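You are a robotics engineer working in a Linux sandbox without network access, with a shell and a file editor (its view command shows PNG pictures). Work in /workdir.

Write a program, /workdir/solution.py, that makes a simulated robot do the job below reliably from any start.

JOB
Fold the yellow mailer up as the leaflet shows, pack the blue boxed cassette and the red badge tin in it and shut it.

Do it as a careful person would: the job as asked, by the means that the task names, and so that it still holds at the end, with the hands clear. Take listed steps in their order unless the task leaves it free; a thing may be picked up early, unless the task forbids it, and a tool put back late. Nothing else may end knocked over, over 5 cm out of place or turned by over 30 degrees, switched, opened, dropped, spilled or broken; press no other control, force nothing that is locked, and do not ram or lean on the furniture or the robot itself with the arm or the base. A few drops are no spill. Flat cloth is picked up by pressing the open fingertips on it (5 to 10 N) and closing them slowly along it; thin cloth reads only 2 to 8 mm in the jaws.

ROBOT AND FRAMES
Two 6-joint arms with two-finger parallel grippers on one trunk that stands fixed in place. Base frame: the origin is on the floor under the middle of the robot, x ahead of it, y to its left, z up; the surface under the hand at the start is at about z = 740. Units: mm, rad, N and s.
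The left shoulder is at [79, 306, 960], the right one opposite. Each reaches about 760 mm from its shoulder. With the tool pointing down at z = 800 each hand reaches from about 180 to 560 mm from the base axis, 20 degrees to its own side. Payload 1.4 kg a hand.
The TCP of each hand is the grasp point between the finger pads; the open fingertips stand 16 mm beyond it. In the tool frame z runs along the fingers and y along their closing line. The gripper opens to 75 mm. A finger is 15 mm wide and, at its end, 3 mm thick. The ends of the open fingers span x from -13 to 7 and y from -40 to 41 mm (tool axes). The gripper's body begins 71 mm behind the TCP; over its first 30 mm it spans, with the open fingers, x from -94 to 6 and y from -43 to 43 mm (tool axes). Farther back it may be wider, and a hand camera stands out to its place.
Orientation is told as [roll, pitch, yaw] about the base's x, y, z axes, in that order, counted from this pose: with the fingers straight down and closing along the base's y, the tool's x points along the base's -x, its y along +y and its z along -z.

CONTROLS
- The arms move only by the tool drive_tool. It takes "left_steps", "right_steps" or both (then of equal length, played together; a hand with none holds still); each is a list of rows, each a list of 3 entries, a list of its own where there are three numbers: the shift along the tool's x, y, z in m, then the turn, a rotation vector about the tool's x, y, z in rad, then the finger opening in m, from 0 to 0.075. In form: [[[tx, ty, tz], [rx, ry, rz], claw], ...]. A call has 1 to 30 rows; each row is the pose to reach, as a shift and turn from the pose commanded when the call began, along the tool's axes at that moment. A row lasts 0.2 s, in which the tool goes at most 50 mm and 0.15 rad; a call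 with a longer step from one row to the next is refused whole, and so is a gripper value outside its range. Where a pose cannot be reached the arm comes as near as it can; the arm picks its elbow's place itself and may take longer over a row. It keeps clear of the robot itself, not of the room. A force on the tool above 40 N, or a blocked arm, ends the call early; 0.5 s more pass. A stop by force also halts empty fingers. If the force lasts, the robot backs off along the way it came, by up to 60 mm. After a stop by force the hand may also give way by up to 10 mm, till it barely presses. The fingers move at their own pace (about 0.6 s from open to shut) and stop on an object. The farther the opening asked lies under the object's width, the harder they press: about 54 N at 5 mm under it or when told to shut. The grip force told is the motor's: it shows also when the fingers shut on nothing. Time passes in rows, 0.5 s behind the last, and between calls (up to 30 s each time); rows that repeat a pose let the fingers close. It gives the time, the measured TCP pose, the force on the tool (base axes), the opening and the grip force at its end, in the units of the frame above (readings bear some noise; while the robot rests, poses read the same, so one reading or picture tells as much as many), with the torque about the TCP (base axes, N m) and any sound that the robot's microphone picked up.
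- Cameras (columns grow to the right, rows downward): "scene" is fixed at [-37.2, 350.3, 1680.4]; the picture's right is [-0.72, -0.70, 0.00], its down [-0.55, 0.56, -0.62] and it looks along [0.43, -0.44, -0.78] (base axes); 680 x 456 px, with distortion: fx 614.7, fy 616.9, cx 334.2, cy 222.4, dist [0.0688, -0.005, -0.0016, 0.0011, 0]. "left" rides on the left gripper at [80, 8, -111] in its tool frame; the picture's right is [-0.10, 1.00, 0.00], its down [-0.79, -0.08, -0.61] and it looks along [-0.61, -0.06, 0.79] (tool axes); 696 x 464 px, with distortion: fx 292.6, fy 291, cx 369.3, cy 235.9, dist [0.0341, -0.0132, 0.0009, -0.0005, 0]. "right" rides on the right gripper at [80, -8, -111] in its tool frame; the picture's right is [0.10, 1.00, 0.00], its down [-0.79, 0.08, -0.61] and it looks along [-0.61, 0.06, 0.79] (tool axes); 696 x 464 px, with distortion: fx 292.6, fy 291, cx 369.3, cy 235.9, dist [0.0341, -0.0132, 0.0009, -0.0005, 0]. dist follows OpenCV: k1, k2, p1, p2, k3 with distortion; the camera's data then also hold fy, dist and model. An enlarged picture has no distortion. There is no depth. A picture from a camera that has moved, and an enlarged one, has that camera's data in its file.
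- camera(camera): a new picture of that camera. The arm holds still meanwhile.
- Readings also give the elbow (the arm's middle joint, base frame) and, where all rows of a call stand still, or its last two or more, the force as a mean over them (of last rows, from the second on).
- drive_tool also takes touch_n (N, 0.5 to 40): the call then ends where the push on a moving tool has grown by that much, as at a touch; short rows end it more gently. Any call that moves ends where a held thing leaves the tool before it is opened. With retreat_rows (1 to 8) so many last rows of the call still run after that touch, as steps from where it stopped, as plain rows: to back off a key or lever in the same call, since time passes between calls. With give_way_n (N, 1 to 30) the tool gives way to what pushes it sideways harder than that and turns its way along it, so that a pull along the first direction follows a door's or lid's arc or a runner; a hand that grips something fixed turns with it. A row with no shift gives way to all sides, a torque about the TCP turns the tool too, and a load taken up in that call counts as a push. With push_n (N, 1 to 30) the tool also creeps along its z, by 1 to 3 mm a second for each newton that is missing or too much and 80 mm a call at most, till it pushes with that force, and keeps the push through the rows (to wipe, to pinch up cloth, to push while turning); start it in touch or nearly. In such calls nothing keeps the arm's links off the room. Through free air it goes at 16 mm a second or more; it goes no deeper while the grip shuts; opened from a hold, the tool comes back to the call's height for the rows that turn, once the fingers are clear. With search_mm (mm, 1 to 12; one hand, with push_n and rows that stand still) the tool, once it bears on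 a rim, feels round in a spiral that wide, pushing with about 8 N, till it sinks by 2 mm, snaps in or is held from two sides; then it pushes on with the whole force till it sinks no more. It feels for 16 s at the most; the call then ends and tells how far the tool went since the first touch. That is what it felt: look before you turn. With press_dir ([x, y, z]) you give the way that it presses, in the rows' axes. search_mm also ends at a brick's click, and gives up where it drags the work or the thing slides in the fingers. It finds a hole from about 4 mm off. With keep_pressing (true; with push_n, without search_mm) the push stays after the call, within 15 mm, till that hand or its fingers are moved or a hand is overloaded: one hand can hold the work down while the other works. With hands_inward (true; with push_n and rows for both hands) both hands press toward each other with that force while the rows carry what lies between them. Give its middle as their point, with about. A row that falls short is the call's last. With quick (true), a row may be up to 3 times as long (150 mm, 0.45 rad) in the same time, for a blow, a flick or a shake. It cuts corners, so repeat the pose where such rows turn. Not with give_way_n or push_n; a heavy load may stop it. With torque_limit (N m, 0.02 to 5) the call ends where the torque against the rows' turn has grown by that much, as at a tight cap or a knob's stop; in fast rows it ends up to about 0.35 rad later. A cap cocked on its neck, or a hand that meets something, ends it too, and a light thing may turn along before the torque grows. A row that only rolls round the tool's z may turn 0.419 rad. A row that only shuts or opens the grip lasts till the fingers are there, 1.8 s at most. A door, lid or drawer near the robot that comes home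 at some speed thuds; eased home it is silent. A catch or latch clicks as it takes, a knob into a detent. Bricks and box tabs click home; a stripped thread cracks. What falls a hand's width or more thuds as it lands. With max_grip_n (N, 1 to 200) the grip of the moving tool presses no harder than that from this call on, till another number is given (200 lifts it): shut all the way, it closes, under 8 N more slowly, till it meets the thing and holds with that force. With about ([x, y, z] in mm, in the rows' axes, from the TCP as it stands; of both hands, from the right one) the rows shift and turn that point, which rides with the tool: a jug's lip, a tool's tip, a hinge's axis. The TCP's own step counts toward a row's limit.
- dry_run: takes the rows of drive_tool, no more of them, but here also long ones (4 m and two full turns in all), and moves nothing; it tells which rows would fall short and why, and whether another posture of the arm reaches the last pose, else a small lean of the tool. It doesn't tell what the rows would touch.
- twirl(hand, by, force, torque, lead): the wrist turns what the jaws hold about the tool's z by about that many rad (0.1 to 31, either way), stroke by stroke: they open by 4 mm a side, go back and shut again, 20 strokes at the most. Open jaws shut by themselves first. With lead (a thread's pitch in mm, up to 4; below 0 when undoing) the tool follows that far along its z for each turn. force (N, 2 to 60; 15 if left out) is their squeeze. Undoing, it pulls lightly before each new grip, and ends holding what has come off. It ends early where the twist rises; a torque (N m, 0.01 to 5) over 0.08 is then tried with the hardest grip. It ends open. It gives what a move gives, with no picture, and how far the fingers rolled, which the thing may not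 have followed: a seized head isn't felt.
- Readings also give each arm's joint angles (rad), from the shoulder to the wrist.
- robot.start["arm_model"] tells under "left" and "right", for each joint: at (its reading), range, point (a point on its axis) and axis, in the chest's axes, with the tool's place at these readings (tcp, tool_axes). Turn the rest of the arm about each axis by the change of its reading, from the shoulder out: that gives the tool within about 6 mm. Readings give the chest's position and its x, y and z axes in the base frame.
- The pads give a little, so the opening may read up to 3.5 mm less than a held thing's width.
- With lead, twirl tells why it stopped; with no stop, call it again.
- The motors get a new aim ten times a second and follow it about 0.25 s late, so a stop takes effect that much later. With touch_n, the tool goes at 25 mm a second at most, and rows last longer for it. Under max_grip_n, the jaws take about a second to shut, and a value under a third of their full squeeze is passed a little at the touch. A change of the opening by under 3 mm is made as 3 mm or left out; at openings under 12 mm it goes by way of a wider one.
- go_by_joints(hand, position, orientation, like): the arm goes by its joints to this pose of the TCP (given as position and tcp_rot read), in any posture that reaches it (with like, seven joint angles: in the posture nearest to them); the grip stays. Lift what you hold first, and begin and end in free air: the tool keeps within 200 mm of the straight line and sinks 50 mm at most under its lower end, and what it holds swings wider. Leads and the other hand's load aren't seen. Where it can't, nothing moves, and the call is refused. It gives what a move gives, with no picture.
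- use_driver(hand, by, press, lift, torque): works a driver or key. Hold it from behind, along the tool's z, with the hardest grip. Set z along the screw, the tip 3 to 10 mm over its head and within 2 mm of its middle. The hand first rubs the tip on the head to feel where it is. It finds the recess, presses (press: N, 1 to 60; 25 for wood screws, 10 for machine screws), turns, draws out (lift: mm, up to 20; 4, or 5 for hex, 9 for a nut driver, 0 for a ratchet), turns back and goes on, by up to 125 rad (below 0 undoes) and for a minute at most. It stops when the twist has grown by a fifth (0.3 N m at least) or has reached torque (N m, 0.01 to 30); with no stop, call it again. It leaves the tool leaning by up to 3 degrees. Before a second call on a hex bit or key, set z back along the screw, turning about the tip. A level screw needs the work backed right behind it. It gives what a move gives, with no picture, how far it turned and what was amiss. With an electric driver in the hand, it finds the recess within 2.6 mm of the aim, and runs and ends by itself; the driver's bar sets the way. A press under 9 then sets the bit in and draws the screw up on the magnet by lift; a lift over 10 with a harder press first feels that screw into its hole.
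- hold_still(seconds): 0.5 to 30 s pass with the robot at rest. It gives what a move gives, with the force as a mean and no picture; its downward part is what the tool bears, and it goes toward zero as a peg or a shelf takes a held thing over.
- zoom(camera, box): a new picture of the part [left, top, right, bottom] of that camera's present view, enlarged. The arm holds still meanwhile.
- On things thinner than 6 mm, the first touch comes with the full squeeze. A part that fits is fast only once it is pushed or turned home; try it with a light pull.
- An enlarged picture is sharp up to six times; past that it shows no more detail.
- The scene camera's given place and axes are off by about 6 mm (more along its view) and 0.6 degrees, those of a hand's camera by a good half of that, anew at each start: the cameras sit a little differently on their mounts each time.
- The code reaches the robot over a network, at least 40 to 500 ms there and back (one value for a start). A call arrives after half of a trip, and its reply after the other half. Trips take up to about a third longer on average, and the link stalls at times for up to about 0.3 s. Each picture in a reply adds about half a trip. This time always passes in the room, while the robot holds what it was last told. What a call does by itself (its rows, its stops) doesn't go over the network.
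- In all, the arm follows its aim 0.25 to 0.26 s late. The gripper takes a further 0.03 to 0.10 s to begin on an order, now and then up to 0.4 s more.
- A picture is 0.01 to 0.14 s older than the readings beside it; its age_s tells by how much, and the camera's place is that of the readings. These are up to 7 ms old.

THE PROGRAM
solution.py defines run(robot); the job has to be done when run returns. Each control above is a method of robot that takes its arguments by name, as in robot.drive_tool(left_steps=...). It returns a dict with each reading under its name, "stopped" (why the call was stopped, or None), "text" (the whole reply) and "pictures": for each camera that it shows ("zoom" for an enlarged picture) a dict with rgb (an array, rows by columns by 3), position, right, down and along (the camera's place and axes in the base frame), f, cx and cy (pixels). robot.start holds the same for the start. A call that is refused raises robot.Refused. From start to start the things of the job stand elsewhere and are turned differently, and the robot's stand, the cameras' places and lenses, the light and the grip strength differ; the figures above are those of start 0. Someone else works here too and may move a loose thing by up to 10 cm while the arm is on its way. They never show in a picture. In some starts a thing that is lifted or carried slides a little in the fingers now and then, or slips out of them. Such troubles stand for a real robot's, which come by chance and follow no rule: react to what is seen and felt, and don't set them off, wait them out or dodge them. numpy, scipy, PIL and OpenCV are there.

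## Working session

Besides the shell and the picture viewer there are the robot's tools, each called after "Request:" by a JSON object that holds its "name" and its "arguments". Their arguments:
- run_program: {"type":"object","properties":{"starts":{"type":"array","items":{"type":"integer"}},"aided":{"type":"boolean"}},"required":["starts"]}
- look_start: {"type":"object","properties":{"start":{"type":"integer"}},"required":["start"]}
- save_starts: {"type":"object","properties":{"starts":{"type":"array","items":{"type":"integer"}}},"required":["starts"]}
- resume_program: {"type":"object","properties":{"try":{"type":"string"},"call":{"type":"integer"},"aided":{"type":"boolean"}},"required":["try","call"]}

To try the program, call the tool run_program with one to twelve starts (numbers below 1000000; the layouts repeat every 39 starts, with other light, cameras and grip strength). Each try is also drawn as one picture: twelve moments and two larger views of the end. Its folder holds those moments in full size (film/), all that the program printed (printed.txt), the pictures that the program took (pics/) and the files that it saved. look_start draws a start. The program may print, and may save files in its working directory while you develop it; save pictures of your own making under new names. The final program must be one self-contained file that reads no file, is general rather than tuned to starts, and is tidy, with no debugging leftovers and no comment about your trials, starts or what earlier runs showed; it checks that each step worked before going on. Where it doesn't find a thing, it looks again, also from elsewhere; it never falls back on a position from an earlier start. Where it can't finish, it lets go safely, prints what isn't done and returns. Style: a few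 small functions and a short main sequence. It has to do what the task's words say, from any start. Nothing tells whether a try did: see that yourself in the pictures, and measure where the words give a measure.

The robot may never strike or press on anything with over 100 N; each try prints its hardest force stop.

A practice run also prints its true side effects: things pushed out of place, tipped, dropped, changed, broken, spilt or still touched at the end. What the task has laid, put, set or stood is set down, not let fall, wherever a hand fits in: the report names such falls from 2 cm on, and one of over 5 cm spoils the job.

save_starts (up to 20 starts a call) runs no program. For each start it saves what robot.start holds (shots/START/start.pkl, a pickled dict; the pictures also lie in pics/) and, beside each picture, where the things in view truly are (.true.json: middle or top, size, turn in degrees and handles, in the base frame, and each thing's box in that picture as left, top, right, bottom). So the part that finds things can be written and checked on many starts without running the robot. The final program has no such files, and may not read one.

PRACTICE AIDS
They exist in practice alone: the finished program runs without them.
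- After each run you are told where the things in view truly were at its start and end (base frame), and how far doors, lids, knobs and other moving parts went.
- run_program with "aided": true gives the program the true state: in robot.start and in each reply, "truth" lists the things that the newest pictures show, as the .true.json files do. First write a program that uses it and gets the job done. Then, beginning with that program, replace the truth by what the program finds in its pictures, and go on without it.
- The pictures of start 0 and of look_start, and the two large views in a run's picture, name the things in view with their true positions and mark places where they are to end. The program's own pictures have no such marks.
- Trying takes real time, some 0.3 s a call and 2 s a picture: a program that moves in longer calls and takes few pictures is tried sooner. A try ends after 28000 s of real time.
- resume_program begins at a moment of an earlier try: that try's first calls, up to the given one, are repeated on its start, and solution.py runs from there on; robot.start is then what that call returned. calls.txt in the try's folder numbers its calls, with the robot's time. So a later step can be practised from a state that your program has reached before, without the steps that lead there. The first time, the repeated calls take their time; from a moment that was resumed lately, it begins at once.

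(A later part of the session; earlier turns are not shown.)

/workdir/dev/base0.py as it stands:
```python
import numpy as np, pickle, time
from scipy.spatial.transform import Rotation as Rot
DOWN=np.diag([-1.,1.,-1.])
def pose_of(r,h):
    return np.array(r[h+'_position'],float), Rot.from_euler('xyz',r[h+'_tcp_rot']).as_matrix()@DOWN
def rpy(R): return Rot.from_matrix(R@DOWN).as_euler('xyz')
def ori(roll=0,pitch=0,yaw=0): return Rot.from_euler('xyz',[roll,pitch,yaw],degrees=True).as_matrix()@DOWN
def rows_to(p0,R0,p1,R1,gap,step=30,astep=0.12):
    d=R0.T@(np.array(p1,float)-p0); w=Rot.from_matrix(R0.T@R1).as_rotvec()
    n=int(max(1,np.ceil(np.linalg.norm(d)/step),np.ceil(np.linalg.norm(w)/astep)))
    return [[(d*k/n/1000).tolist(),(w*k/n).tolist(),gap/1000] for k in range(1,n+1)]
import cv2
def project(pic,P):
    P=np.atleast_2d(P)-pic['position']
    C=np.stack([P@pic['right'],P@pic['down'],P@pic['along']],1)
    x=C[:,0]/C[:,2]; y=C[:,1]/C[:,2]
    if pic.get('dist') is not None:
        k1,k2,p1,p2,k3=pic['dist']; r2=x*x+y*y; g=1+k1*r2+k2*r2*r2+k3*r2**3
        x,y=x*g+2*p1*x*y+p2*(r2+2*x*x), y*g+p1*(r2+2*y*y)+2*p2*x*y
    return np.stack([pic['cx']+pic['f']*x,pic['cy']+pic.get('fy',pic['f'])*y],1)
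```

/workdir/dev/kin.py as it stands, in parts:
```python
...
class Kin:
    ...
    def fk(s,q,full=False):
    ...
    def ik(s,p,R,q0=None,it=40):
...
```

```bash
cd /workdir; cat > dev/flat.py <<'EOF'
import numpy as np, cv2
from scipy.spatial.transform import Rotation as Rot
from scipy.ndimage import map_coordinates
from base0 import project
HALF=[(0,-104.4),(4.4,-105.3),(7.7,-107.6),(10,-111),(11,-115.5),(80.5,-115.5),(81.5,-113.3),(105,-112),(130,-97.8),(130,-62),(126.3,-58),(100,-58),(100,-55.6),(145.4,-55.6),(146,-52),(210.5,-48.6),
(210.5,48.6),(146,52),(145.4,55.6),(100,55.6),(100,58),(126.3,58),(130,62),(130,97.8),(105,112),(81.5,113.3),(80,115),(73.5,115.5),(73.5,117.5),(81,119),(88.6,122),(98,128.2),(109.2,139.6),(121.5,156.8),(124.6,162.3),(124.5,195),(74,212.7),(73,220.5),(68,220.5),(68,250),(66.5,260.2),(62,268),(56.4,272),(50,274.5),(42,275.2),(0,275.2)]
OUT=np.array(HALF+[(-x,y) for x,y in HALF[-2:0:-1]],float)
SLOTS=[np.array([(sx*77+dx,sy*28.5+dy) for dx,dy in((-2.7,-11.6),(-2.7,11.6),(2.7,11.6),(2.7,-11.6))]) for sx in(-1,1) for sy in(-1,1)]
def samples(poly,step=5):
    P=[];N=[]
    for a,b in zip(poly,np.roll(poly,-1,0)):
        L=np.linalg.norm(b-a); n=int(L/step+.5)
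        if L<4: continue
        for k in range(n):
            P.append(a+(b-a)*(k+.5)/n); N.append([(b-a)[1]/L,-(b-a)[0]/L])
    return np.array(P),np.array(N)
_s=[samples(p) for p in [OUT]+SLOTS]
EP=np.vstack([s[0] for s in _s]); EN=np.vstack([s[1] for s in _s])
keep=~((abs(abs(EP[:,1])-57)<2.5)&(abs(EP[:,0])<131))&~((abs(EP[:,0])>209)&(abs(abs(EP[:,1])-28)<13))
EP=np.c_[EP[keep],np.full(keep.sum(),1.4)]; EN=np.c_[EN[keep],np.zeros(keep.sum())]
def yellow(rgb):
    f=cv2.GaussianBlur(rgb.astype(np.float32),(0,0),0.7)
    return (f[...,1]-f[...,2])/(f[...,1]+f[...,2]+25), f[...,1]-f[...,2]
def moved(pic,x):
    R=Rot.from_rotvec(x[3:]).as_matrix(); q=dict(pic)
    q['position']=pic['position']+x[:3]
    for k in('right','down','along'): q[k]=R@pic[k]
    return q
def fit_cam(pic,c,Rm,wins=(45,45,30,30,20,12,8,5,4,3,3)):
    Y,D=yellow(pic['rgb']); H,W=Y.shape
    P=EP@Rm.T+c; N=EN@Rm.T
    for w in wins:
        u=project(pic,P); n=project(pic,P+N*.5)-u
        t=project(pic,P+np.cross([0,0,1],N)*.5)-u; t/=np.linalg.norm(t,axis=1)[:,None]
        n=n-t*(n*t).sum(1)[:,None]; n/=np.linalg.norm(n,axis=1)[:,None]
        ok=((P-pic['position'])@pic['along']>30)&(u[:,0]>3)&(u[:,0]<W-4)&(u[:,1]>3)&(u[:,1]<H-4)
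        s=np.arange(-w-2,w+2.1,.5); g=u[:,None]+n[:,None]*s[None,:,None]
        y=map_coordinates(Y,[g[...,1],g[...,0]],order=1,mode='nearest'); d=map_coordinates(D,[g[...,1],g[...,0]],order=1,mode='nearest')
        G=map_coordinates(pic['rgb'][...,0].astype(float),[g[...,1],g[...,0]],order=1,mode='nearest')
        sc=(d[:,3:-5]-d[:,5:-3])/(d[:,:-8]+10)*(y[:,:-8]>0.4)*(y[:,8:]<0.4)
        sc=sc*np.exp(-(s[4:-4]/w)**2*.7)
        k=sc.argmax(1); i=np.arange(len(k)); ok&=(sc[i,k]>0.1)&(k>0)&(k<sc.shape[1]-1)
        kk=np.clip(k,1,sc.shape[1]-2); a,b,cc=sc[i,kk-1],sc[i,kk],sc[i,kk+1]
        off=s[4:-4][k]+.5*np.clip(.5*(a-cc)/(a-2*b+cc-1e-9),-.5,.5)
        dark=G[i,np.minimum(k+4+10,len(s)-1)]<0.35*G[i,k]
        if w>=8: ok&=~dark
        if ok.sum()<20: return None,0,9
        Jm=np.stack([((project(moved(pic,e),P[ok])-u[ok])*n[ok]).sum(1)/np.abs(e).sum() for e in np.diag([.1,.1,.1,1e-3,1e-3,1e-3])],1)
        r=off[ok]; x=np.zeros(6); pr=np.array([1/10]*3+[1/.1]*3)*max(w/4,.3)
        for it in range(6):
            wt=1/(1+((r-Jm@x)/(w/(3 if it else 1)))**2)
            x=np.linalg.solve((Jm.T*wt)@Jm+np.diag(pr**2),(Jm.T*wt)@r)
        pic=moved(pic,x)
    e=r-Jm@x
    return pic,int((abs(e)<1).sum()),np.median(abs(e))
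def draw(pic,c,Rm):
    im=pic['rgb'].copy()
    for p in [OUT]+SLOTS:
        P=np.c_[p,np.full(len(p),1.4)]@Rm.T+c
        for a,b in zip(P,np.roll(P,-1,0)):
            if min((a-pic['position'])@pic['along'],(b-pic['position'])@pic['along'])>30:
                u=project(pic,np.array([a,b]))
                if abs(u).max()<1500: cv2.line(im,tuple((u[0]*16).astype(int)),tuple((u[1]*16).astype(int)),(0,0,255),1,cv2.LINE_AA,4)
    return im
EOF
cat > /tmp/g.py <<'EOF'
import sys; sys.path.insert(0,'dev')
from base0 import *
from flat import *
np.set_printoptions(suppress=True,precision=1,linewidth=200)
for S in [6,3,14]:
    st,log=pickle.load(open(f'runs/006_start{S}/log.pkl','rb'))
    m={t['name']:t for t in st['truth']}['yellow mailer']; c=np.array(m['centre'])+[0,0,.4]; Rm=Rot.from_euler('z',m['yaw'],degrees=True).as_matrix()
    ims=[]; out=[]
    for L in log:
        pic=L['pic']; h=L['h']
        q,n,e=fit_cam(pic,c,Rm)
        if q is None: print('fail'); continue
        A=lambda p: np.stack([p['right'],p['down'],p['along']],1)
        dR=A(q)@A(pic).T
        p,R=pose_of(L['r'],h)
        pt=q['position']+dR@(p-pic['position'])
        out.append(dict(h=h,q=np.array(L['r'][h+'_joint angles']),p=p,R=R,pt=pt,Rt=dR@R,n=n,e=e,cmd=L['cmd'],f=L['r'][h+'_ft_force'],tq=L['r'][h+'_ft_torque']))
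        if S==6: print(h[0],n,round(e,2),'dp',pt-p,'dR',np.degrees(Rot.from_matrix(dR).as_rotvec()),'cmderr',p-L['cmd'][0],np.degrees(Rot.from_matrix(R@L['cmd'][1].T).as_rotvec()))
        ims.append(draw(q,c,Rm))
    pickle.dump((st['arm_model'],st['chest position'],out),open(f'/tmp/cal{S}.pkl','wb'))
    if S==6:
        ims=ims[::5][:9]
        cv2.imwrite('/tmp/m.png',cv2.resize(np.vstack([np.hstack(ims[i:i+3]) for i in (0,3,6)]),None,fx=.7,fy=.7,interpolation=cv2.INTER_AREA)[...,::-1])
EOF
time python3 /tmp/g.py
```

```text
r 146 0.22 dp [ 1.1 -6.3  6.5] dR [0.5 0.9 1.5] cmderr [0.1 1.3 2.4] [ 0.4  0.  -0.7]
r 245 0.11 dp [ 2.  -7.7  5.8] dR [ 1.  -0.2  1.1] cmderr [ 2.6  0.3 -2.8] [-0.5  0.  -0.4]
r 211 0.16 dp [ 0.7 -2.6  4.5] dR [-0.1  1.6  1.9] cmderr [-2.7  0.7  2. ] [ 0.5  0.4 -0.3]
r 184 0.11 dp [ 0.5 -4.7  3.8] dR [-0.3  1.   2.1] cmderr [-1.5 -2.  -1.1] [-0.8  0.3 -0.5]
r 234 0.14 dp [ 3.5 -4.   6. ] dR [0.8 0.6 1.6] cmderr [ 1.2 -0.6  2.1] [ 0.1 -0.4 -0.7]
r 169 0.16 dp [ 0.9 -1.5  3.7] dR [0. 2. 2.] cmderr [-1.2  1.1 -1.8] [0.  0.8 0.9]
r 182 0.19 dp [ 2.7 -7.2  4.2] dR [0.6 0.1 1.6] cmderr [ 1.9 -1.1 -0.2] [-0.4 -0.7  0.4]
r 230 0.16 dp [ 6.9 -5.1  6.1] dR [ 1.5 -0.   1. ] cmderr [0.7 3.9 2.9] [ 0.5 -0.2 -0.7]
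r 184 0.16 dp [ 0.5 -4.2  4.2] dR [-0.2  1.2  2.2] cmderr [-1.8 -0.1 -1. ] [-0.1  0.8  0.6]
r 259 0.13 dp [ 0.6 -3.1  7. ] dR [0.7 0.1 1.7] cmderr [ 2.  -2.4 -0.5] [-0.3 -0.1 -1. ]
r 243 0.12 dp [ 0.4 -5.2  6.1] dR [0.3 0.3 2.1] cmderr [1.4 1.8 2.5] [ 0.2 -0.6  0.9]
r 184 0.15 dp [ 1.7 -8.5  5.5] dR [ 1.  -0.6  1.2] cmderr [ 1.3 -1.6  0.8] [-0.5 -0.9  0.5]
r 246 0.21 dp [-1.9 -6.6  3.8] dR [-0.5  1.1  2.1] cmderr [-2.5  0.4 -2.4] [ 0.5  1.  -0.2]
r 252 0.15 dp [-2.  -7.7  5.5] dR [-0.1  0.7  1.9] cmderr [ 2.3 -0.2  2.3] [-0.1 -0.6  0.8]
r 202 0.13 dp [ 4.4 -8.9  6.8] dR [ 1.3 -0.6  0.8] cmderr [ 2.6 -2.6  0.5] [-0.5 -0.2 -0.4]
r 207 0.16 dp [ -2.6 -10.6   3.8] dR [ 0.3 -0.3  1.4] cmderr [-1.  -0.8 -2.6] [-0.6  0.1  0.2]
r 240 0.12 dp [-0.6 -7.6  4.7] dR [ 0.4 -0.1  1.7] cmderr [-2.3  1.2 -1.7] [ 0.6  1.2 -0.1]
r 161 0.15 dp [  3.7 -10.5   5. ] dR [ 1.  -0.7  0.9] cmderr [ 1.4 -1.8  0.9] [-0.4 -1.   0.5]
r 137 0.27 dp [-0.9 -6.1  4.1] dR [0.2 0.9 2. ] cmderr [-2.5  0.9 -1.9] [0.1 0.9 0.9]
r 222 0.15 dp [-0.7 -2.9  3.7] dR [-0.5  0.9  2.4] cmderr [-2.1 -0.8 -2.2] [-0.1  0.7 -0.8]
r 255 0.19 dp [-1.2 -6.8  5.8] dR [-0.2  1.4  1.6] cmderr [ 2.4 -0.5  1.9] [-0.1 -0.6  0.6]
r 182 0.14 dp [-4.1 -9.7  3.1] dR [-0.2 -0.3  1.6] cmderr [ 0.8  0.4 -0.2] [-0.8 -0.2  0.3]
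l 274 0.13 dp [-1.2  0.6  2.4] dR [-0.  -1.6  0.8] cmderr [-13.9  22.5   0.4] [-0.3  0.7  0.3]
l 145 0.27 dp [-3.5 -0.8 -3.9] dR [ 1.  -1.8 -0.1] cmderr [-8.8 22.8  2.8] [ 0.1 -1.1 -0.5]
l 223 0.16 dp [-0.6  0.9 -1.1] dR [ 0.6 -1.5  0.5] cmderr [-12.9  21.4   1.3] [-0.1  1.   0.4]
l 208 0.17 dp [-0.4 -1.3 -2.2] dR [ 1. -2.  0.] cmderr [-9.2 21.9  3.2] [ 0.4 -0.7  0.2]
l 226 0.15 dp [-0.8  2.3  0.3] dR [ 0.6 -1.5  0.7] cmderr [-13.6  21.5   1.2] [-0.2  0.4 -0.7]
l 260 0.15 dp [1.  2.  0.4] dR [ 0.8 -1.7  0.7] cmderr [-9.  22.7  4.4] [ 0.3 -0.8  0.5]
l 254 0.15 dp [-1.6  0.6  1.2] dR [ 0.2 -1.5  0.6] cmderr [-13.3  22.9   1.3] [-0.1  0.3 -0.6]
l 222 0.15 dp [-1.6  1.2 -2. ] dR [ 1.1 -1.4  0.5] cmderr [-8.1 21.8  3.6] [ 0.6 -0.8  0.5]
l 255 0.11 dp [-1.4  0.3  0.8] dR [ 0.5 -1.5  0.7] cmderr [-11.9  20.5   2.2] [-0.5  0.3  0.2]
l 229 0.2 dp [1.5 0.7 0.8] dR [ 0.6 -1.9  0.8] cmderr [-8.8 22.4  4.2] [ 0.1 -0.5  0.4]
l 236 0.18 dp [0.1 0.7 0.9] dR [ 0.2 -1.6  0.7] cmderr [-9.6 19.4  6. ] [-0.9 -0.7 -0.6]
l 188 0.14 dp [-0.9 -1.7  1.9] dR [-0.3 -1.6  0.8] cmderr [-13.   22.2   0.7] [0.1 0.7 0.3]
l 224 0.13 dp [-1.3  0.3  1. ] dR [ 0.5 -1.6  0.6] cmderr [-11.6  22.4   1.7] [ 0.8 -0.  -0. ]
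l 279 0.19 dp [-0.6 -0.  -0.4] dR [ 0.2 -1.9  0.4] cmderr [-9.9 20.3  6. ] [-0.6 -0.4 -0.3]
l 224 0.17 dp [ 1.4 -0.2 -3. ] dR [ 0.6 -2.   0.5] cmderr [-8.2 22.6  4.5] [ 0.1 -0.9  0.5]
l 216 0.11 dp [-0.9  0.8 -0.3] dR [ 0.8 -1.6  0.7] cmderr [-12.   23.5   0.6] [ 0.8  0.2 -0.3]
l 204 0.12 dp [-0.7  0.4 -2. ] dR [ 0.7 -1.8  0.5] cmderr [-9.1 20.4  5. ] [-0.8 -1.  -0.5]
l 198 0.2 dp [-1.4  0.4  1.7] dR [-0.  -1.6  0.7] cmderr [-12.6  20.3   3.1] [-0.2  0.5  0.2]
l 205 0.22 dp [-1.4 -0.  -3. ] dR [ 0.7 -2.   0.1] cmderr [-8.8 22.   4.3] [ 0.3 -1.2 -0.3]
l 119 0.25 dp [-3.1 -1.6 -3.5] dR [ 0.8 -1.5  0.4] cmderr [-11.1  21.5   3.7] [ 0.6 -0.   0. ]
l 232 0.15 dp [-1.  -0.1 -2.7] dR [ 1.  -1.5  0.3] cmderr [-10.   20.8   1.1] [-0.4  0.2  0.3]
l 215 0.13 dp [-0.8 -0.6  4.1] dR [-0.1 -1.5  0.8] cmderr [-12.5  21.4   0.6] [0.1 1.  0.1]
real	0m9.117s
user	0m8.959s
sys	0m0.260s
```

View /tmp/m.png

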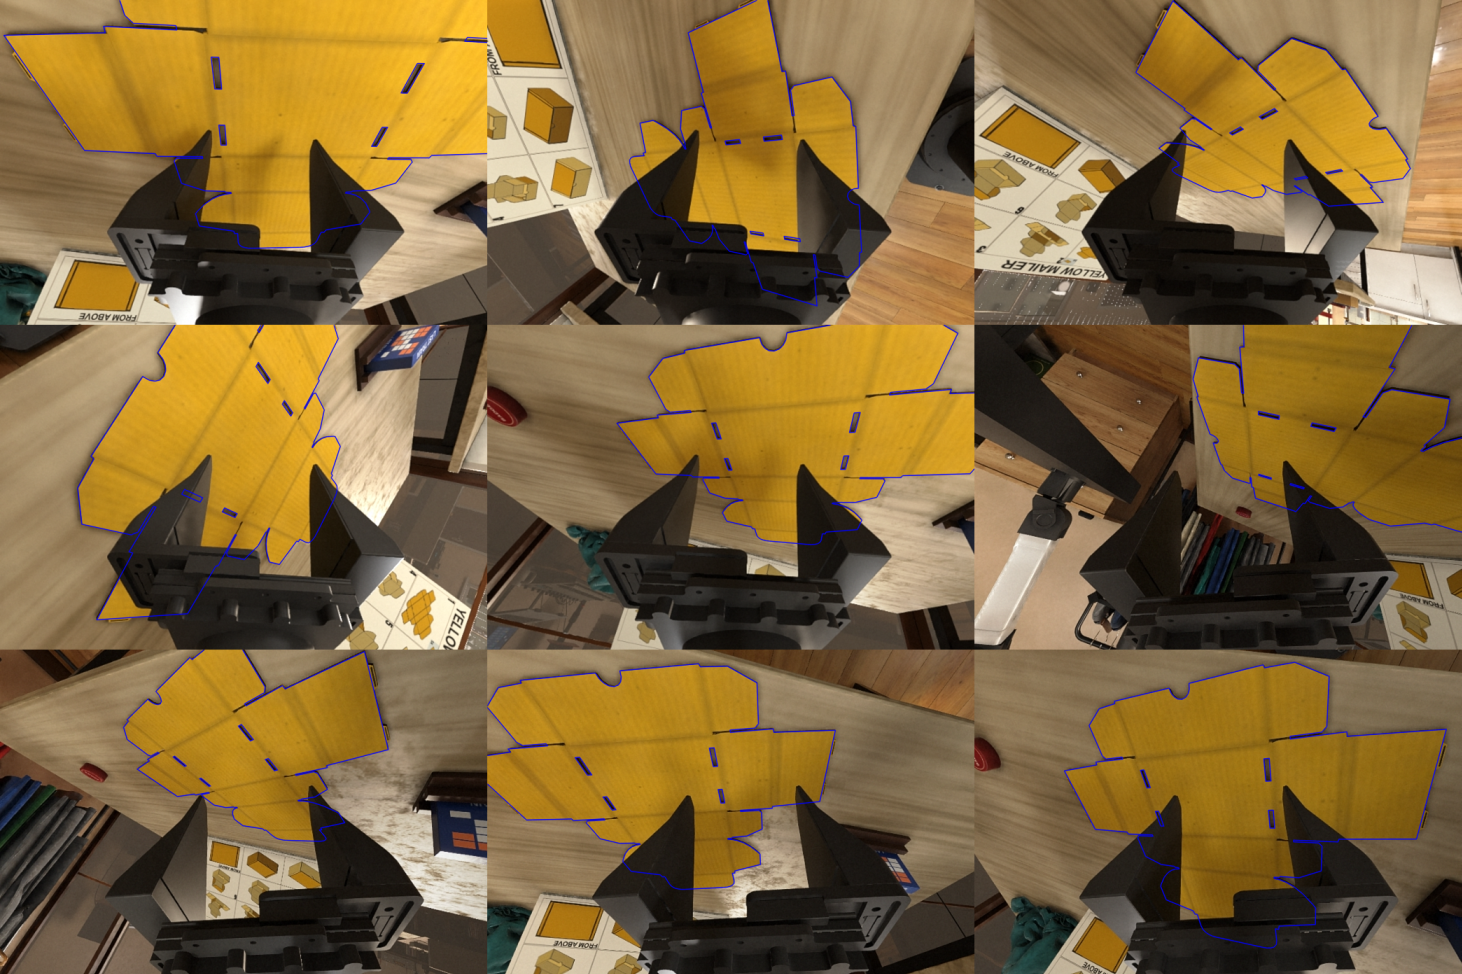

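```bash
cd /workdir; cat > /tmp/g.py <<'EOF'
import sys; sys.path.insert(0,'dev')
from base0 import *
from kin import *
from scipy.optimize import least_squares
np.set_printoptions(suppress=True,precision=2,linewidth=200)
def grav(K,q):
    p,R,A,P=K.fk(q,True)
    # rough link masses at mid points
    W=p+R@[-44,0,-167]
    coms=[(1,(P[1]+P[2])/2,1.47),(2,(P[2]+P[3])/2,0.98),(3,(P[3]+P[4])/2,0.47),(4,W,0.4),(5,p+R@[-40,0,-90],0.7)]
    t=np.zeros(6)
    for j,c,m in coms:
        for i in range(j+1): t[i]+=A[i]@np.cross((c-P[i])/1000,[0,0,-9.81*m])
    return t
for S in [6,3,14]:
    am,ch,out=pickle.load(open(f'/tmp/cal{S}.pkl','rb'))
    for h in ['right','left']:
        K=Kin(am[h],np.array(ch)); D=[o for o in out if o['h']==h and o['n']>100 and o['e']<.35]
        Q=[K.ik(o['p'],o['R'],o['q'][J])[0] for o in D]; QC=[K.ik(*o['cmd'],q)[0] for o,q in zip(D,Q)]
        G=[grav(K,q) for q in Q]
        dQ=[np.sign(Q[i]-Q[i-1]) if i else np.zeros(6) for i in range(len(Q))]
        def res(x,use,prior=True):
            x=x*use; r=[]
            for o,q,g,s in zip(D,Q,G,dQ):
                p,R=K.fk(q+np.radians(x[:6]+x[15:21]*g+x[21:27]*s))
                p=p+R@x[6:9]+[x[12],x[13],0]; R=R@Rot.from_rotvec(np.radians(x[9:12])).as_matrix()
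                Rz=Rot.from_euler('z',x[14],degrees=True).as_matrix(); p=Rz@(p-[400,0,0])+[400,0,0]; R=Rz@R
                r+=[*(p-o['pt']),*(3*np.degrees(Rot.from_matrix(R@o['Rt'].T).as_rotvec()))]
            return np.r_[r,x*.05+1e-3*(1-use)*x] if prior else np.array(r).reshape(-1,6)
        for name,idx in [('off+mount',range(15)),('+grav',range(21)),('+lash',range(27))]:
            use=np.zeros(27); use[list(idx)]=1
            s=least_squares(res,np.zeros(27),args=(use,),loss='soft_l1'); r=res(s.x,use,False)
            x=s.x*use
            print(S,h,name,len(D),'rms',np.sqrt((r**2).mean(0)),'' if name!='+lash' else f'\n    off {x[:6]} mount {x[6:12]} w {x[12:15]}\n    grav {x[15:21]} lash {x[21:]}')
        if S==6 and h=='right': print(np.mean(G,0),np.std(G,0))
EOF
time python3 /tmp/g.py
```

```text
6 right off+mount 22 rms [0.73 0.59 0.76 0.48 0.53 0.5 ] 
6 right +grav 22 rms [0.67 0.6  0.74 0.44 0.44 0.47] 
6 right +lash 22 rms [0.65 0.61 0.69 0.43 0.41 0.4 ] 
    off [-0.82 -0.16  0.12  0.54 -1.42 -1.84] mount [-0.82 -2.23 -6.89  0.2  -0.31 -0.14] w [0.9  0.59 0.47]
    grav [-0.    0.02 -0.02  0.43  0.35 -5.52] lash [-0.01 -0.06 -0.   -0.03 -0.05 -0.08]
[ 0.   10.41  5.01  0.47  0.08 -0.  ] [0.   1.71 0.3  0.26 0.17 0.01]
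6 left off+mount 22 rms [0.63 0.72 0.7  0.3  0.48 0.43] 
6 left +grav 22 rms [0.61 0.61 0.55 0.23 0.28 0.41] 
6 left +lash 22 rms [0.4  0.56 0.49 0.23 0.19 0.31] 
    off [ 0.69 -0.73 -0.03 -1.58  1.19 -0.29] mount [-0.02  1.09  0.74 -0.17  0.02 -0.55] w [-3.71  3.04  0.6 ]
    grav [-0.    0.05  0.03  0.65  0.34 -0.47] lash [-0.09 -0.03  0.03  0.04 -0.1  -0.03]
3 right off+mount 21 rms [0.7  0.66 0.58 0.38 0.45 0.45] 
3 right +grav 21 rms [0.62 0.64 0.56 0.37 0.33 0.45] 
3 right +lash 21 rms [0.55 0.63 0.49 0.34 0.32 0.36] 
    off [ 0.13 -0.1  -0.41  0.96  2.08  1.61] mount [ 3.78  2.5  -2.81  0.13 -0.3  -0.3 ] w [4.03 3.46 0.6 ]
    grav [ 0.    0.02  0.11  0.59  0.18 -0.09] lash [-0.03 -0.04  0.06  0.03 -0.06 -0.09]
3 left off+mount 22 rms [3.07 2.29 0.75 0.7  0.61 1.46] 
3 left +grav 22 rms [3.12 2.35 0.74 0.71 0.42 1.44] 
3 left +lash 22 rms [3.23 2.25 0.66 0.7  0.39 1.3 ] 
    off [-1.76  0.08 -0.21  2.38 -0.71  1.08] mount [ 0.84 -2.39  1.78 -0.01  0.11  0.74] w [ 4.99 -3.87 -1.06]
    grav [ 0.    0.01  0.09  0.37  0.25 -9.81] lash [-0.07 -0.06 -0.01 -0.04 -0.02 -0.11]
14 right off+mount 22 rms [0.53 0.6  0.52 0.34 0.44 0.45] 
14 right +grav 22 rms [0.45 0.59 0.42 0.31 0.33 0.44] 
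14 right +lash 22 rms [0.43 0.59 0.38 0.3  0.27 0.35] 
    off [ 0.85 -0.65  0.18 -2.21  0.9   0.31] mount [-0.12  0.04  0.69 -0.38  0.17  0.28] w [-4.75 -3.95 -0.35]
    grav [-0.    0.04 -0.01  0.54  0.13 -7.71] lash [-0.04 -0.03  0.02  0.01 -0.07 -0.09]
14 left off+mount 22 rms [1.26 1.39 0.65 0.46 0.4  0.57] 
14 left +grav 22 rms [1.27 1.39 0.64 0.42 0.28 0.53] 
14 left +lash 22 rms [1.26 1.39 0.54 0.4  0.28 0.48] 
    off [ 0.05 -0.37 -0.01  0.15  0.93 -0.85] mount [ 0.18  2.29  0.91  0.26  0.34 -0.89] w [ 0.07 -0.13  0.37]
    grav [ 0.    0.05 -0.01  0.33  0.9  -4.3 ] lash [ 0.01 -0.07  0.01  0.02  0.03 -0.09]
real	0m20.656s
user	0m20.646s
sys	0m0.098s
```

```bash
cd /workdir; cat > /tmp/g.py <<'EOF'
import sys; sys.path.insert(0,'dev')
from base0 import *
from kin import *
from PIL import Image, ImageDraw
np.set_printoptions(suppress=True,precision=2,linewidth=200)
im=Image.new('RGB',(1200,600),'white'); d=ImageDraw.Draw(im)
for S,col in zip([6,3,14],['red','green','blue']):
    st,log=pickle.load(open(f'runs/006_start{S}/log.pkl','rb'))
    for h in ['right','left']:
        K=Kin(st['arm_model'][h],np.array(st['chest position'])); D=[o for o in log if o['h']==h]
        Q=np.array([K.ik(*pose_of(o['r'],h),np.array(o['r'][h+'_joint angles'])[J])[0] for o in D]); QC=np.array([K.ik(*o['cmd'],q)[0] for o,q in zip(D,Q)])
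        # direction at the end of the move
        dq=[]
        for i in range(1,len(D)):
            (p0,R0),(p1,R1)=D[i-1]['cmd'],D[i]['cmd']
            qq=K.ik(p1+(p0-p1)*.15,R1@Rot.from_rotvec(Rot.from_matrix(R1.T@R0).as_rotvec()*.15).as_matrix(),QC[i])[0]
            dq.append(QC[i]-qq)
        dq=np.degrees(dq); E=np.degrees(Q-QC)[1:]
        s=np.tanh(dq/.3)
        co=[np.linalg.lstsq(np.c_[s[:,j],np.ones(len(s))],E[:,j],rcond=None)[0] for j in range(6)]
        print(S,h,'slope',np.array(co)[:,0],'bias',np.array(co)[:,1],'res',np.array([np.std(E[:,j]-s[:,j]*co[j][0]) for j in range(6)]))
        if h=='right':
          for j in range(6):
            for a,b in zip(dq[:,j],E[:,j]):
                x=200+400*(j%3)+np.clip(a*25,-190,190); y=150+300*(j//3)-b*100; d.ellipse([x-2,y-2,x+2,y+2],fill=col)
for j in range(6):
    x=200+400*(j%3);y=150+300*(j//3); d.line([x-190,y,x+190,y],fill='black'); d.line([x,y-100,x,y+100],fill='black')
im.save('/tmp/m.png')
EOF
time python3 /tmp/g.py
```

```text
6 right slope [-0.01 -0.23 -0.08 -0.39 -0.54 -0.65] bias [ 0.01  0.07 -0.18  0.2  -0.05 -0.05] res [0.11 0.2  0.25 0.21 0.19 0.19]
6 left slope [ 0.11 -0.81 -1.5  -0.42 -0.63 -0.4 ] bias [-1.83 -4.63  7.47 -2.16 -0.43 -1.93] res [0.42 1.22 2.52 1.71 0.39 0.65]
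3 right slope [ 0.03 -0.28 -0.08 -0.39 -0.61 -0.57] bias [-0.07  0.1  -0.16  0.22  0.02 -0.08] res [0.12 0.21 0.34 0.31 0.25 0.22]
3 left slope [-0.08 -0.24 -0.23 -0.55 -0.53 -0.49] bias [-0.04 -0.07  0.16  0.07  0.08  0.  ] res [0.09 0.18 0.29 0.3  0.29 0.19]
14 right slope [-0.03 -0.17 -0.07 -0.43 -0.55 -0.63] bias [ 0.06  0.   -0.03  0.15  0.08 -0.03] res [0.13 0.17 0.22 0.25 0.25 0.14]
14 left slope [-0.01 -0.26 -0.09 -0.56 -0.54 -0.66] bias [-0.06  0.02  0.11  0.08  0.04  0.01] res [0.1  0.2  0.35 0.29 0.24 0.12]
real	0m0.811s
user	0m0.742s
sys	0m0.175s
```

```bash
cd /workdir; cat > /tmp/g.py <<'EOF'
import sys; sys.path.insert(0,'dev')
from base0 import *
np.set_printoptions(suppress=True,precision=4,linewidth=200)
ims=[]
for S in [6,3,14]:
    st,log=pickle.load(open(f'runs/006_start{S}/log.pkl','rb'))
    row=[]
    for h in ['left','right']:
        D=[o for o in log if o['h']==h]
        C=[]
        for o in D:
            p,R=pose_of(o['r'],h); pic=o['pic']
            C.append(R.T@np.stack([pic['right'],pic['down'],pic['along'],pic['position']-p],1))
        if S==6: print(h,np.mean(C,0),np.std(C,0)[:,3])
        A=np.array([o['pic']['rgb'] for o in D]).astype(float)
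        m=np.percentile(A,85,axis=0)
        m=(255*(m/255)**.6).astype(np.uint8)
        row.append(m[170:400,130:660])
    ims.append(np.hstack(row))
cv2.imwrite('/tmp/m.png',cv2.resize(np.vstack(ims),None,fx=1.4,fy=1.4,interpolation=cv2.INTER_CUBIC)[...,::-1])
EOF
time python3 /tmp/g.py
```

```text
left [[  -0.0957   -0.7869   -0.6096   80.555 ]
 [   0.9954   -0.0769   -0.057     7.5737]
 [  -0.002    -0.6123    0.7906 -110.3811]] [0.3089 0.2079 0.1688]
right [[   0.0993   -0.7864   -0.6097   80.6832]
 [   0.9951    0.0777    0.0618   -7.8194]
 [  -0.0012   -0.6128    0.7902 -111.1557]] [0.2958 0.2901 0.1578]
real	0m2.819s
user	0m2.409s
sys	0m0.540s
```

View /tmp/m.png

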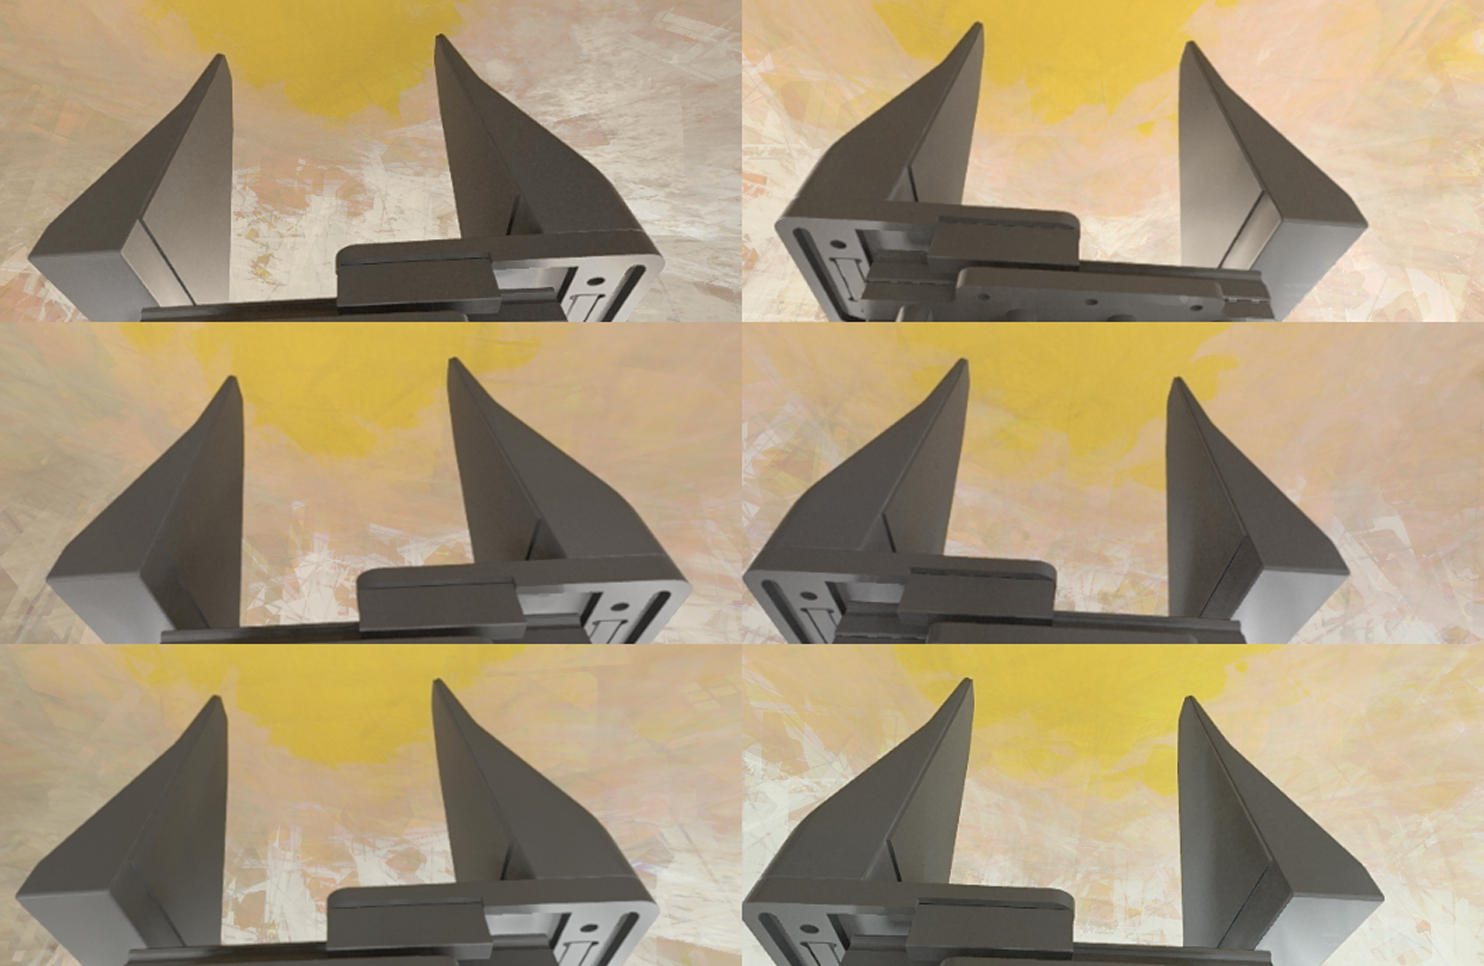

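Request:
{"name": "save_starts", "arguments": {"starts": [39,40,41,42,43,44,45,46,47,48,49,50,51,52,53,54,55,56,57,58]}}

```text
shots/39: start.pkl, pics/000_scene.true.json, pics/000_right.true.json, pics/000_left.true.json
shots/40: start.pkl, pics/000_scene.true.json, pics/000_right.true.json, pics/000_left.true.json
shots/41: start.pkl, pics/000_scene.true.json, pics/000_right.true.json, pics/000_left.true.json
shots/42: start.pkl, pics/000_scene.true.json, pics/000_right.true.json, pics/000_left.true.json
shots/43: start.pkl, pics/000_scene.true.json, pics/000_right.true.json, pics/000_left.true.json
shots/44: start.pkl, pics/000_scene.true.json, pics/000_right.true.json, pics/000_left.true.json
shots/45: start.pkl, pics/000_scene.true.json, pics/000_right.true.json, pics/000_left.true.json
shots/46: start.pkl, pics/000_scene.true.json, pics/000_right.true.json, pics/000_left.true.json
shots/47: start.pkl, pics/000_scene.true.json, pics/000_right.true.json, pics/000_left.true.json
shots/48: start.pkl, pics/000_scene.true.json, pics/000_right.true.json, pics/000_left.true.json
shots/49: start.pkl, pics/000_scene.true.json, pics/000_right.true.json, pics/000_left.true.json
shots/50: start.pkl, pics/000_scene.true.json, pics/000_right.true.json, pics/000_left.true.json
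shots/51: start.pkl, pics/000_scene.true.json, pics/000_right.true.json, pics/000_left.true.json
shots/52: start.pkl, pics/000_scene.true.json, pics/000_right.true.json, pics/000_left.true.json
shots/53: start.pkl, pics/000_scene.true.json, pics/000_right.true.json, pics/000_left.true.json
shots/54: start.pkl, pics/000_scene.true.json, pics/000_right.true.json, pics/000_left.true.json
shots/55: start.pkl, pics/000_scene.true.json, pics/000_right.true.json, pics/000_left.true.json
shots/56: start.pkl, pics/000_scene.true.json, pics/000_right.true.json, pics/000_left.true.json
shots/57: start.pkl, pics/000_scene.true.json, pics/000_right.true.json, pics/000_left.true.json
shots/58: start.pkl, pics/000_scene.true.json, pics/000_right.true.json, pics/000_left.true.json
```

```bash
cd /workdir; cat > /tmp/g.py <<'EOF'
import sys; sys.path.insert(0,'dev')
from base0 import *
np.set_printoptions(suppress=True,precision=2,linewidth=200)
def tip(gray,u0,v0):
    u0=int(u0);v0=int(v0)
    w=cv2.resize(gray[v0-35:v0+45,u0-35:u0+35],None,fx=4,fy=4,interpolation=cv2.INTER_CUBIC)
    bg=np.median(w[:60]); fg=np.percentile(w[-30:],8)
    m=(w<(bg+fg)/2).astype(np.uint8)
    n,lab,st,_=cv2.connectedComponentsWithStats(m)
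    k=np.bincount(lab[-1][lab[-1]>0],minlength=2).argmax()
    v,u=np.nonzero(lab==k)
    top=v.min(); sel=v<top+10
    wid=((lab==k)[top+40].sum() if top+40<320 else 0)/4
    return np.array([u0-35+(u[sel].mean()+.5)/4-.5,v0-35+top/4-.5]),wid,fg/bg
def ray(pic,uv):
    Kc=np.array([[pic['f'],0,pic['cx']],[0,pic['fy'],pic['cy']],[0,0,1]])
    return np.r_[cv2.undistortPoints(np.array([[uv]],float),Kc,np.array(pic['dist']))[0,0],1]
CAM={'left':np.array([[-0.0957,-0.7869,-0.6096,80.555],[0.9954,-0.0769,-0.057,7.5737],[-0.002,-0.6123,0.7906,-110.3811]]),'right':np.array([[0.0993,-0.7864,-0.6097,80.6832],[0.9951,0.0777,0.0618,-7.8194],[-0.0012,-0.6128,0.7902,-111.1557]])}
for h,exp in (('left',[(290,205),(448,190)]),('right',[(295,192),(452,206)])):
    P=[];U=[]
    for s in list(range(20))+list(range(39,59)):
        st=pickle.load(open(f'shots/{s}/start.pkl','rb')); pic=st['pictures'][h]
        g=cv2.GaussianBlur(pic['rgb'][...,0].astype(np.float32),(0,0),.6)
        t=[tip(g,*e) for e in exp]
        if not all(9<a[1]<14 and a[2]<.6 for a in t): continue
        d=[CAM[h][:,:3]@ray(pic,a[0]) for a in t]; o=CAM[h][:,3]
        d=[a/a[2] for a in d]
        L=78/(d[1][1]-d[0][1])
        P.append(np.r_[o+d[0]*L,o+d[1]*L]); U.append(np.r_[t[0][0],t[1][0]])
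    print(h,len(P),np.mean(P,0),np.std(P,0),np.mean(U,0),np.std(U,0),pic['f'],pic['dist'])
EOF
time python3 /tmp/g.py
```

```text
left 0 nan nan nan nan 292.6 [ 0.03 -0.01  0.   -0.    0.  ]
right 0 nan nan nan nan 292.6 [ 0.03 -0.01  0.   -0.    0.  ]
numpy/_core/fromnumeric.py:3860: RuntimeWarning: Mean of empty slice.
  return _methods._mean(a, axis=axis, dtype=dtype,
numpy/_core/_methods.py:144: RuntimeWarning: invalid value encountered in scalar divide
  ret = ret.dtype.type(ret / rcount)
numpy/_core/_methods.py:222: RuntimeWarning: Degrees of freedom <= 0 for slice
  ret = _var(a, axis=axis, dtype=dtype, out=out, ddof=ddof,
numpy/_core/_methods.py:180: RuntimeWarning: invalid value encountered in divide
  arrmean = um.true_divide(arrmean, div, out=arrmean,
numpy/_core/_methods.py:214: RuntimeWarning: invalid value encountered in scalar divide
  ret = ret.dtype.type(ret / rcount)

real	0m0.624s
user	0m0.665s
sys	0m0.146s
```

```bash
cd /workdir; sed -i 's/if not all(9<a\[1\]<14 and a\[2\]<.6 for a in t): continue/if s<5: print(t)\n        if not all(14<a[1]<20 and a[2]<.6 for a in t): continue/' /tmp/g.py; python3 /tmp/g.py 2>&1 | head -30
```

```text
[(array([292.35, 201.  ]), np.float64(19.25), np.float32(0.23849052)), (array([454.2, 186.5]), np.float64(16.5), np.float32(0.19611576))]
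[(array([283.74, 209.75]), np.float64(16.25), np.float32(0.20447527)), (array([442.82, 196.25]), np.float64(14.0), np.float32(0.24214263))]
[(array([287.99, 199.75]), np.float64(19.0), np.float32(0.25402993)), (array([451.37, 184.75]), np.float64(15.25), np.float32(0.24042004))]
[(array([295. , 207.5]), np.float64(15.25), np.float32(0.20766349)), (array([478.34, 162.  ]), np.float64(15.0), np.float32(0.20171721))]
[(array([291.38, 208.25]), np.float64(15.0), np.float32(0.19718906)), (array([445.11, 195.5 ]), np.float64(13.75), np.float32(0.26788163))]
left 17 [  8.91 -37.66  12.53   9.82  40.34  12.53] [3.59 2.8  6.61 5.77 2.8  6.61] [290.65 204.65 452.81 189.03] [ 4.67  3.86 10.37  7.92] 292.6 [ 0.03 -0.01  0.   -0.    0.  ]
[(array([301.99, 196.5 ]), np.float64(13.0), np.float32(0.19748507)), (array([455.14, 209.5 ]), np.float64(16.0), np.float32(0.124010794))]
[(array([285.72, 185.75]), np.float64(15.5), np.float32(0.22256337)), (array([444.6, 200. ]), np.float64(15.5), np.float32(0.12855342))]
[(array([285.71, 192.25]), np.float64(15.25), np.float32(0.2658332)), (array([447.25, 206.25]), np.float64(15.5), np.float32(0.1435252))]
[(array([286.84, 194.  ]), np.float64(15.5), np.float32(0.13137569)), (array([440.96, 208.75]), np.float64(14.75), np.float32(0.12329985))]
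[(array([282.41, 190.  ]), np.float64(15.5), np.float32(0.27942714)), (array([439.97, 204.5 ]), np.float64(15.0), np.float32(0.11125068))]
right 26 [  7.58 -39.98  12.92   7.53  38.02  12.92] [2.85 1.93 3.59 3.14 1.93 3.59] [286.98 192.2  446.39 205.92] [4.29 4.5  5.29 4.34] 292.6 [ 0.03 -0.01  0.   -0.    0.  ]
```

```bash
cd /workdir; sed -i 's/if s<5: print(t)/pass/; s/14<a\[1\]<20 and a\[2\]<.6 for a in t): continue/11<a[1]<21 and a[2]<.6 for a in t) or abs(abs(t[0][0][1]-t[1][0][1])-14)>3.5 or abs(t[1][0][0]-t[0][0][0]-159)>12: continue/' /tmp/g.py; python3 /tmp/g.py 2>&1 | head -30
```

```text
left 21 [  6.75 -39.06  15.34   6.81  38.94  15.34] [2.84 1.87 3.22 2.98 1.87 3.22] [290.17 205.51 447.56 192.18] [4.63 4.06 4.03 4.54] 292.6 [ 0.03 -0.01  0.   -0.    0.  ]
right 34 [  6.83 -39.22  14.11   6.74  38.78  14.11] [2.48 2.37 2.86 2.48 2.37 2.86] [289.21 192.49 446.88 206.15] [5.59 4.5  4.49 4.27] 292.6 [ 0.03 -0.01  0.   -0.    0.  ]
```

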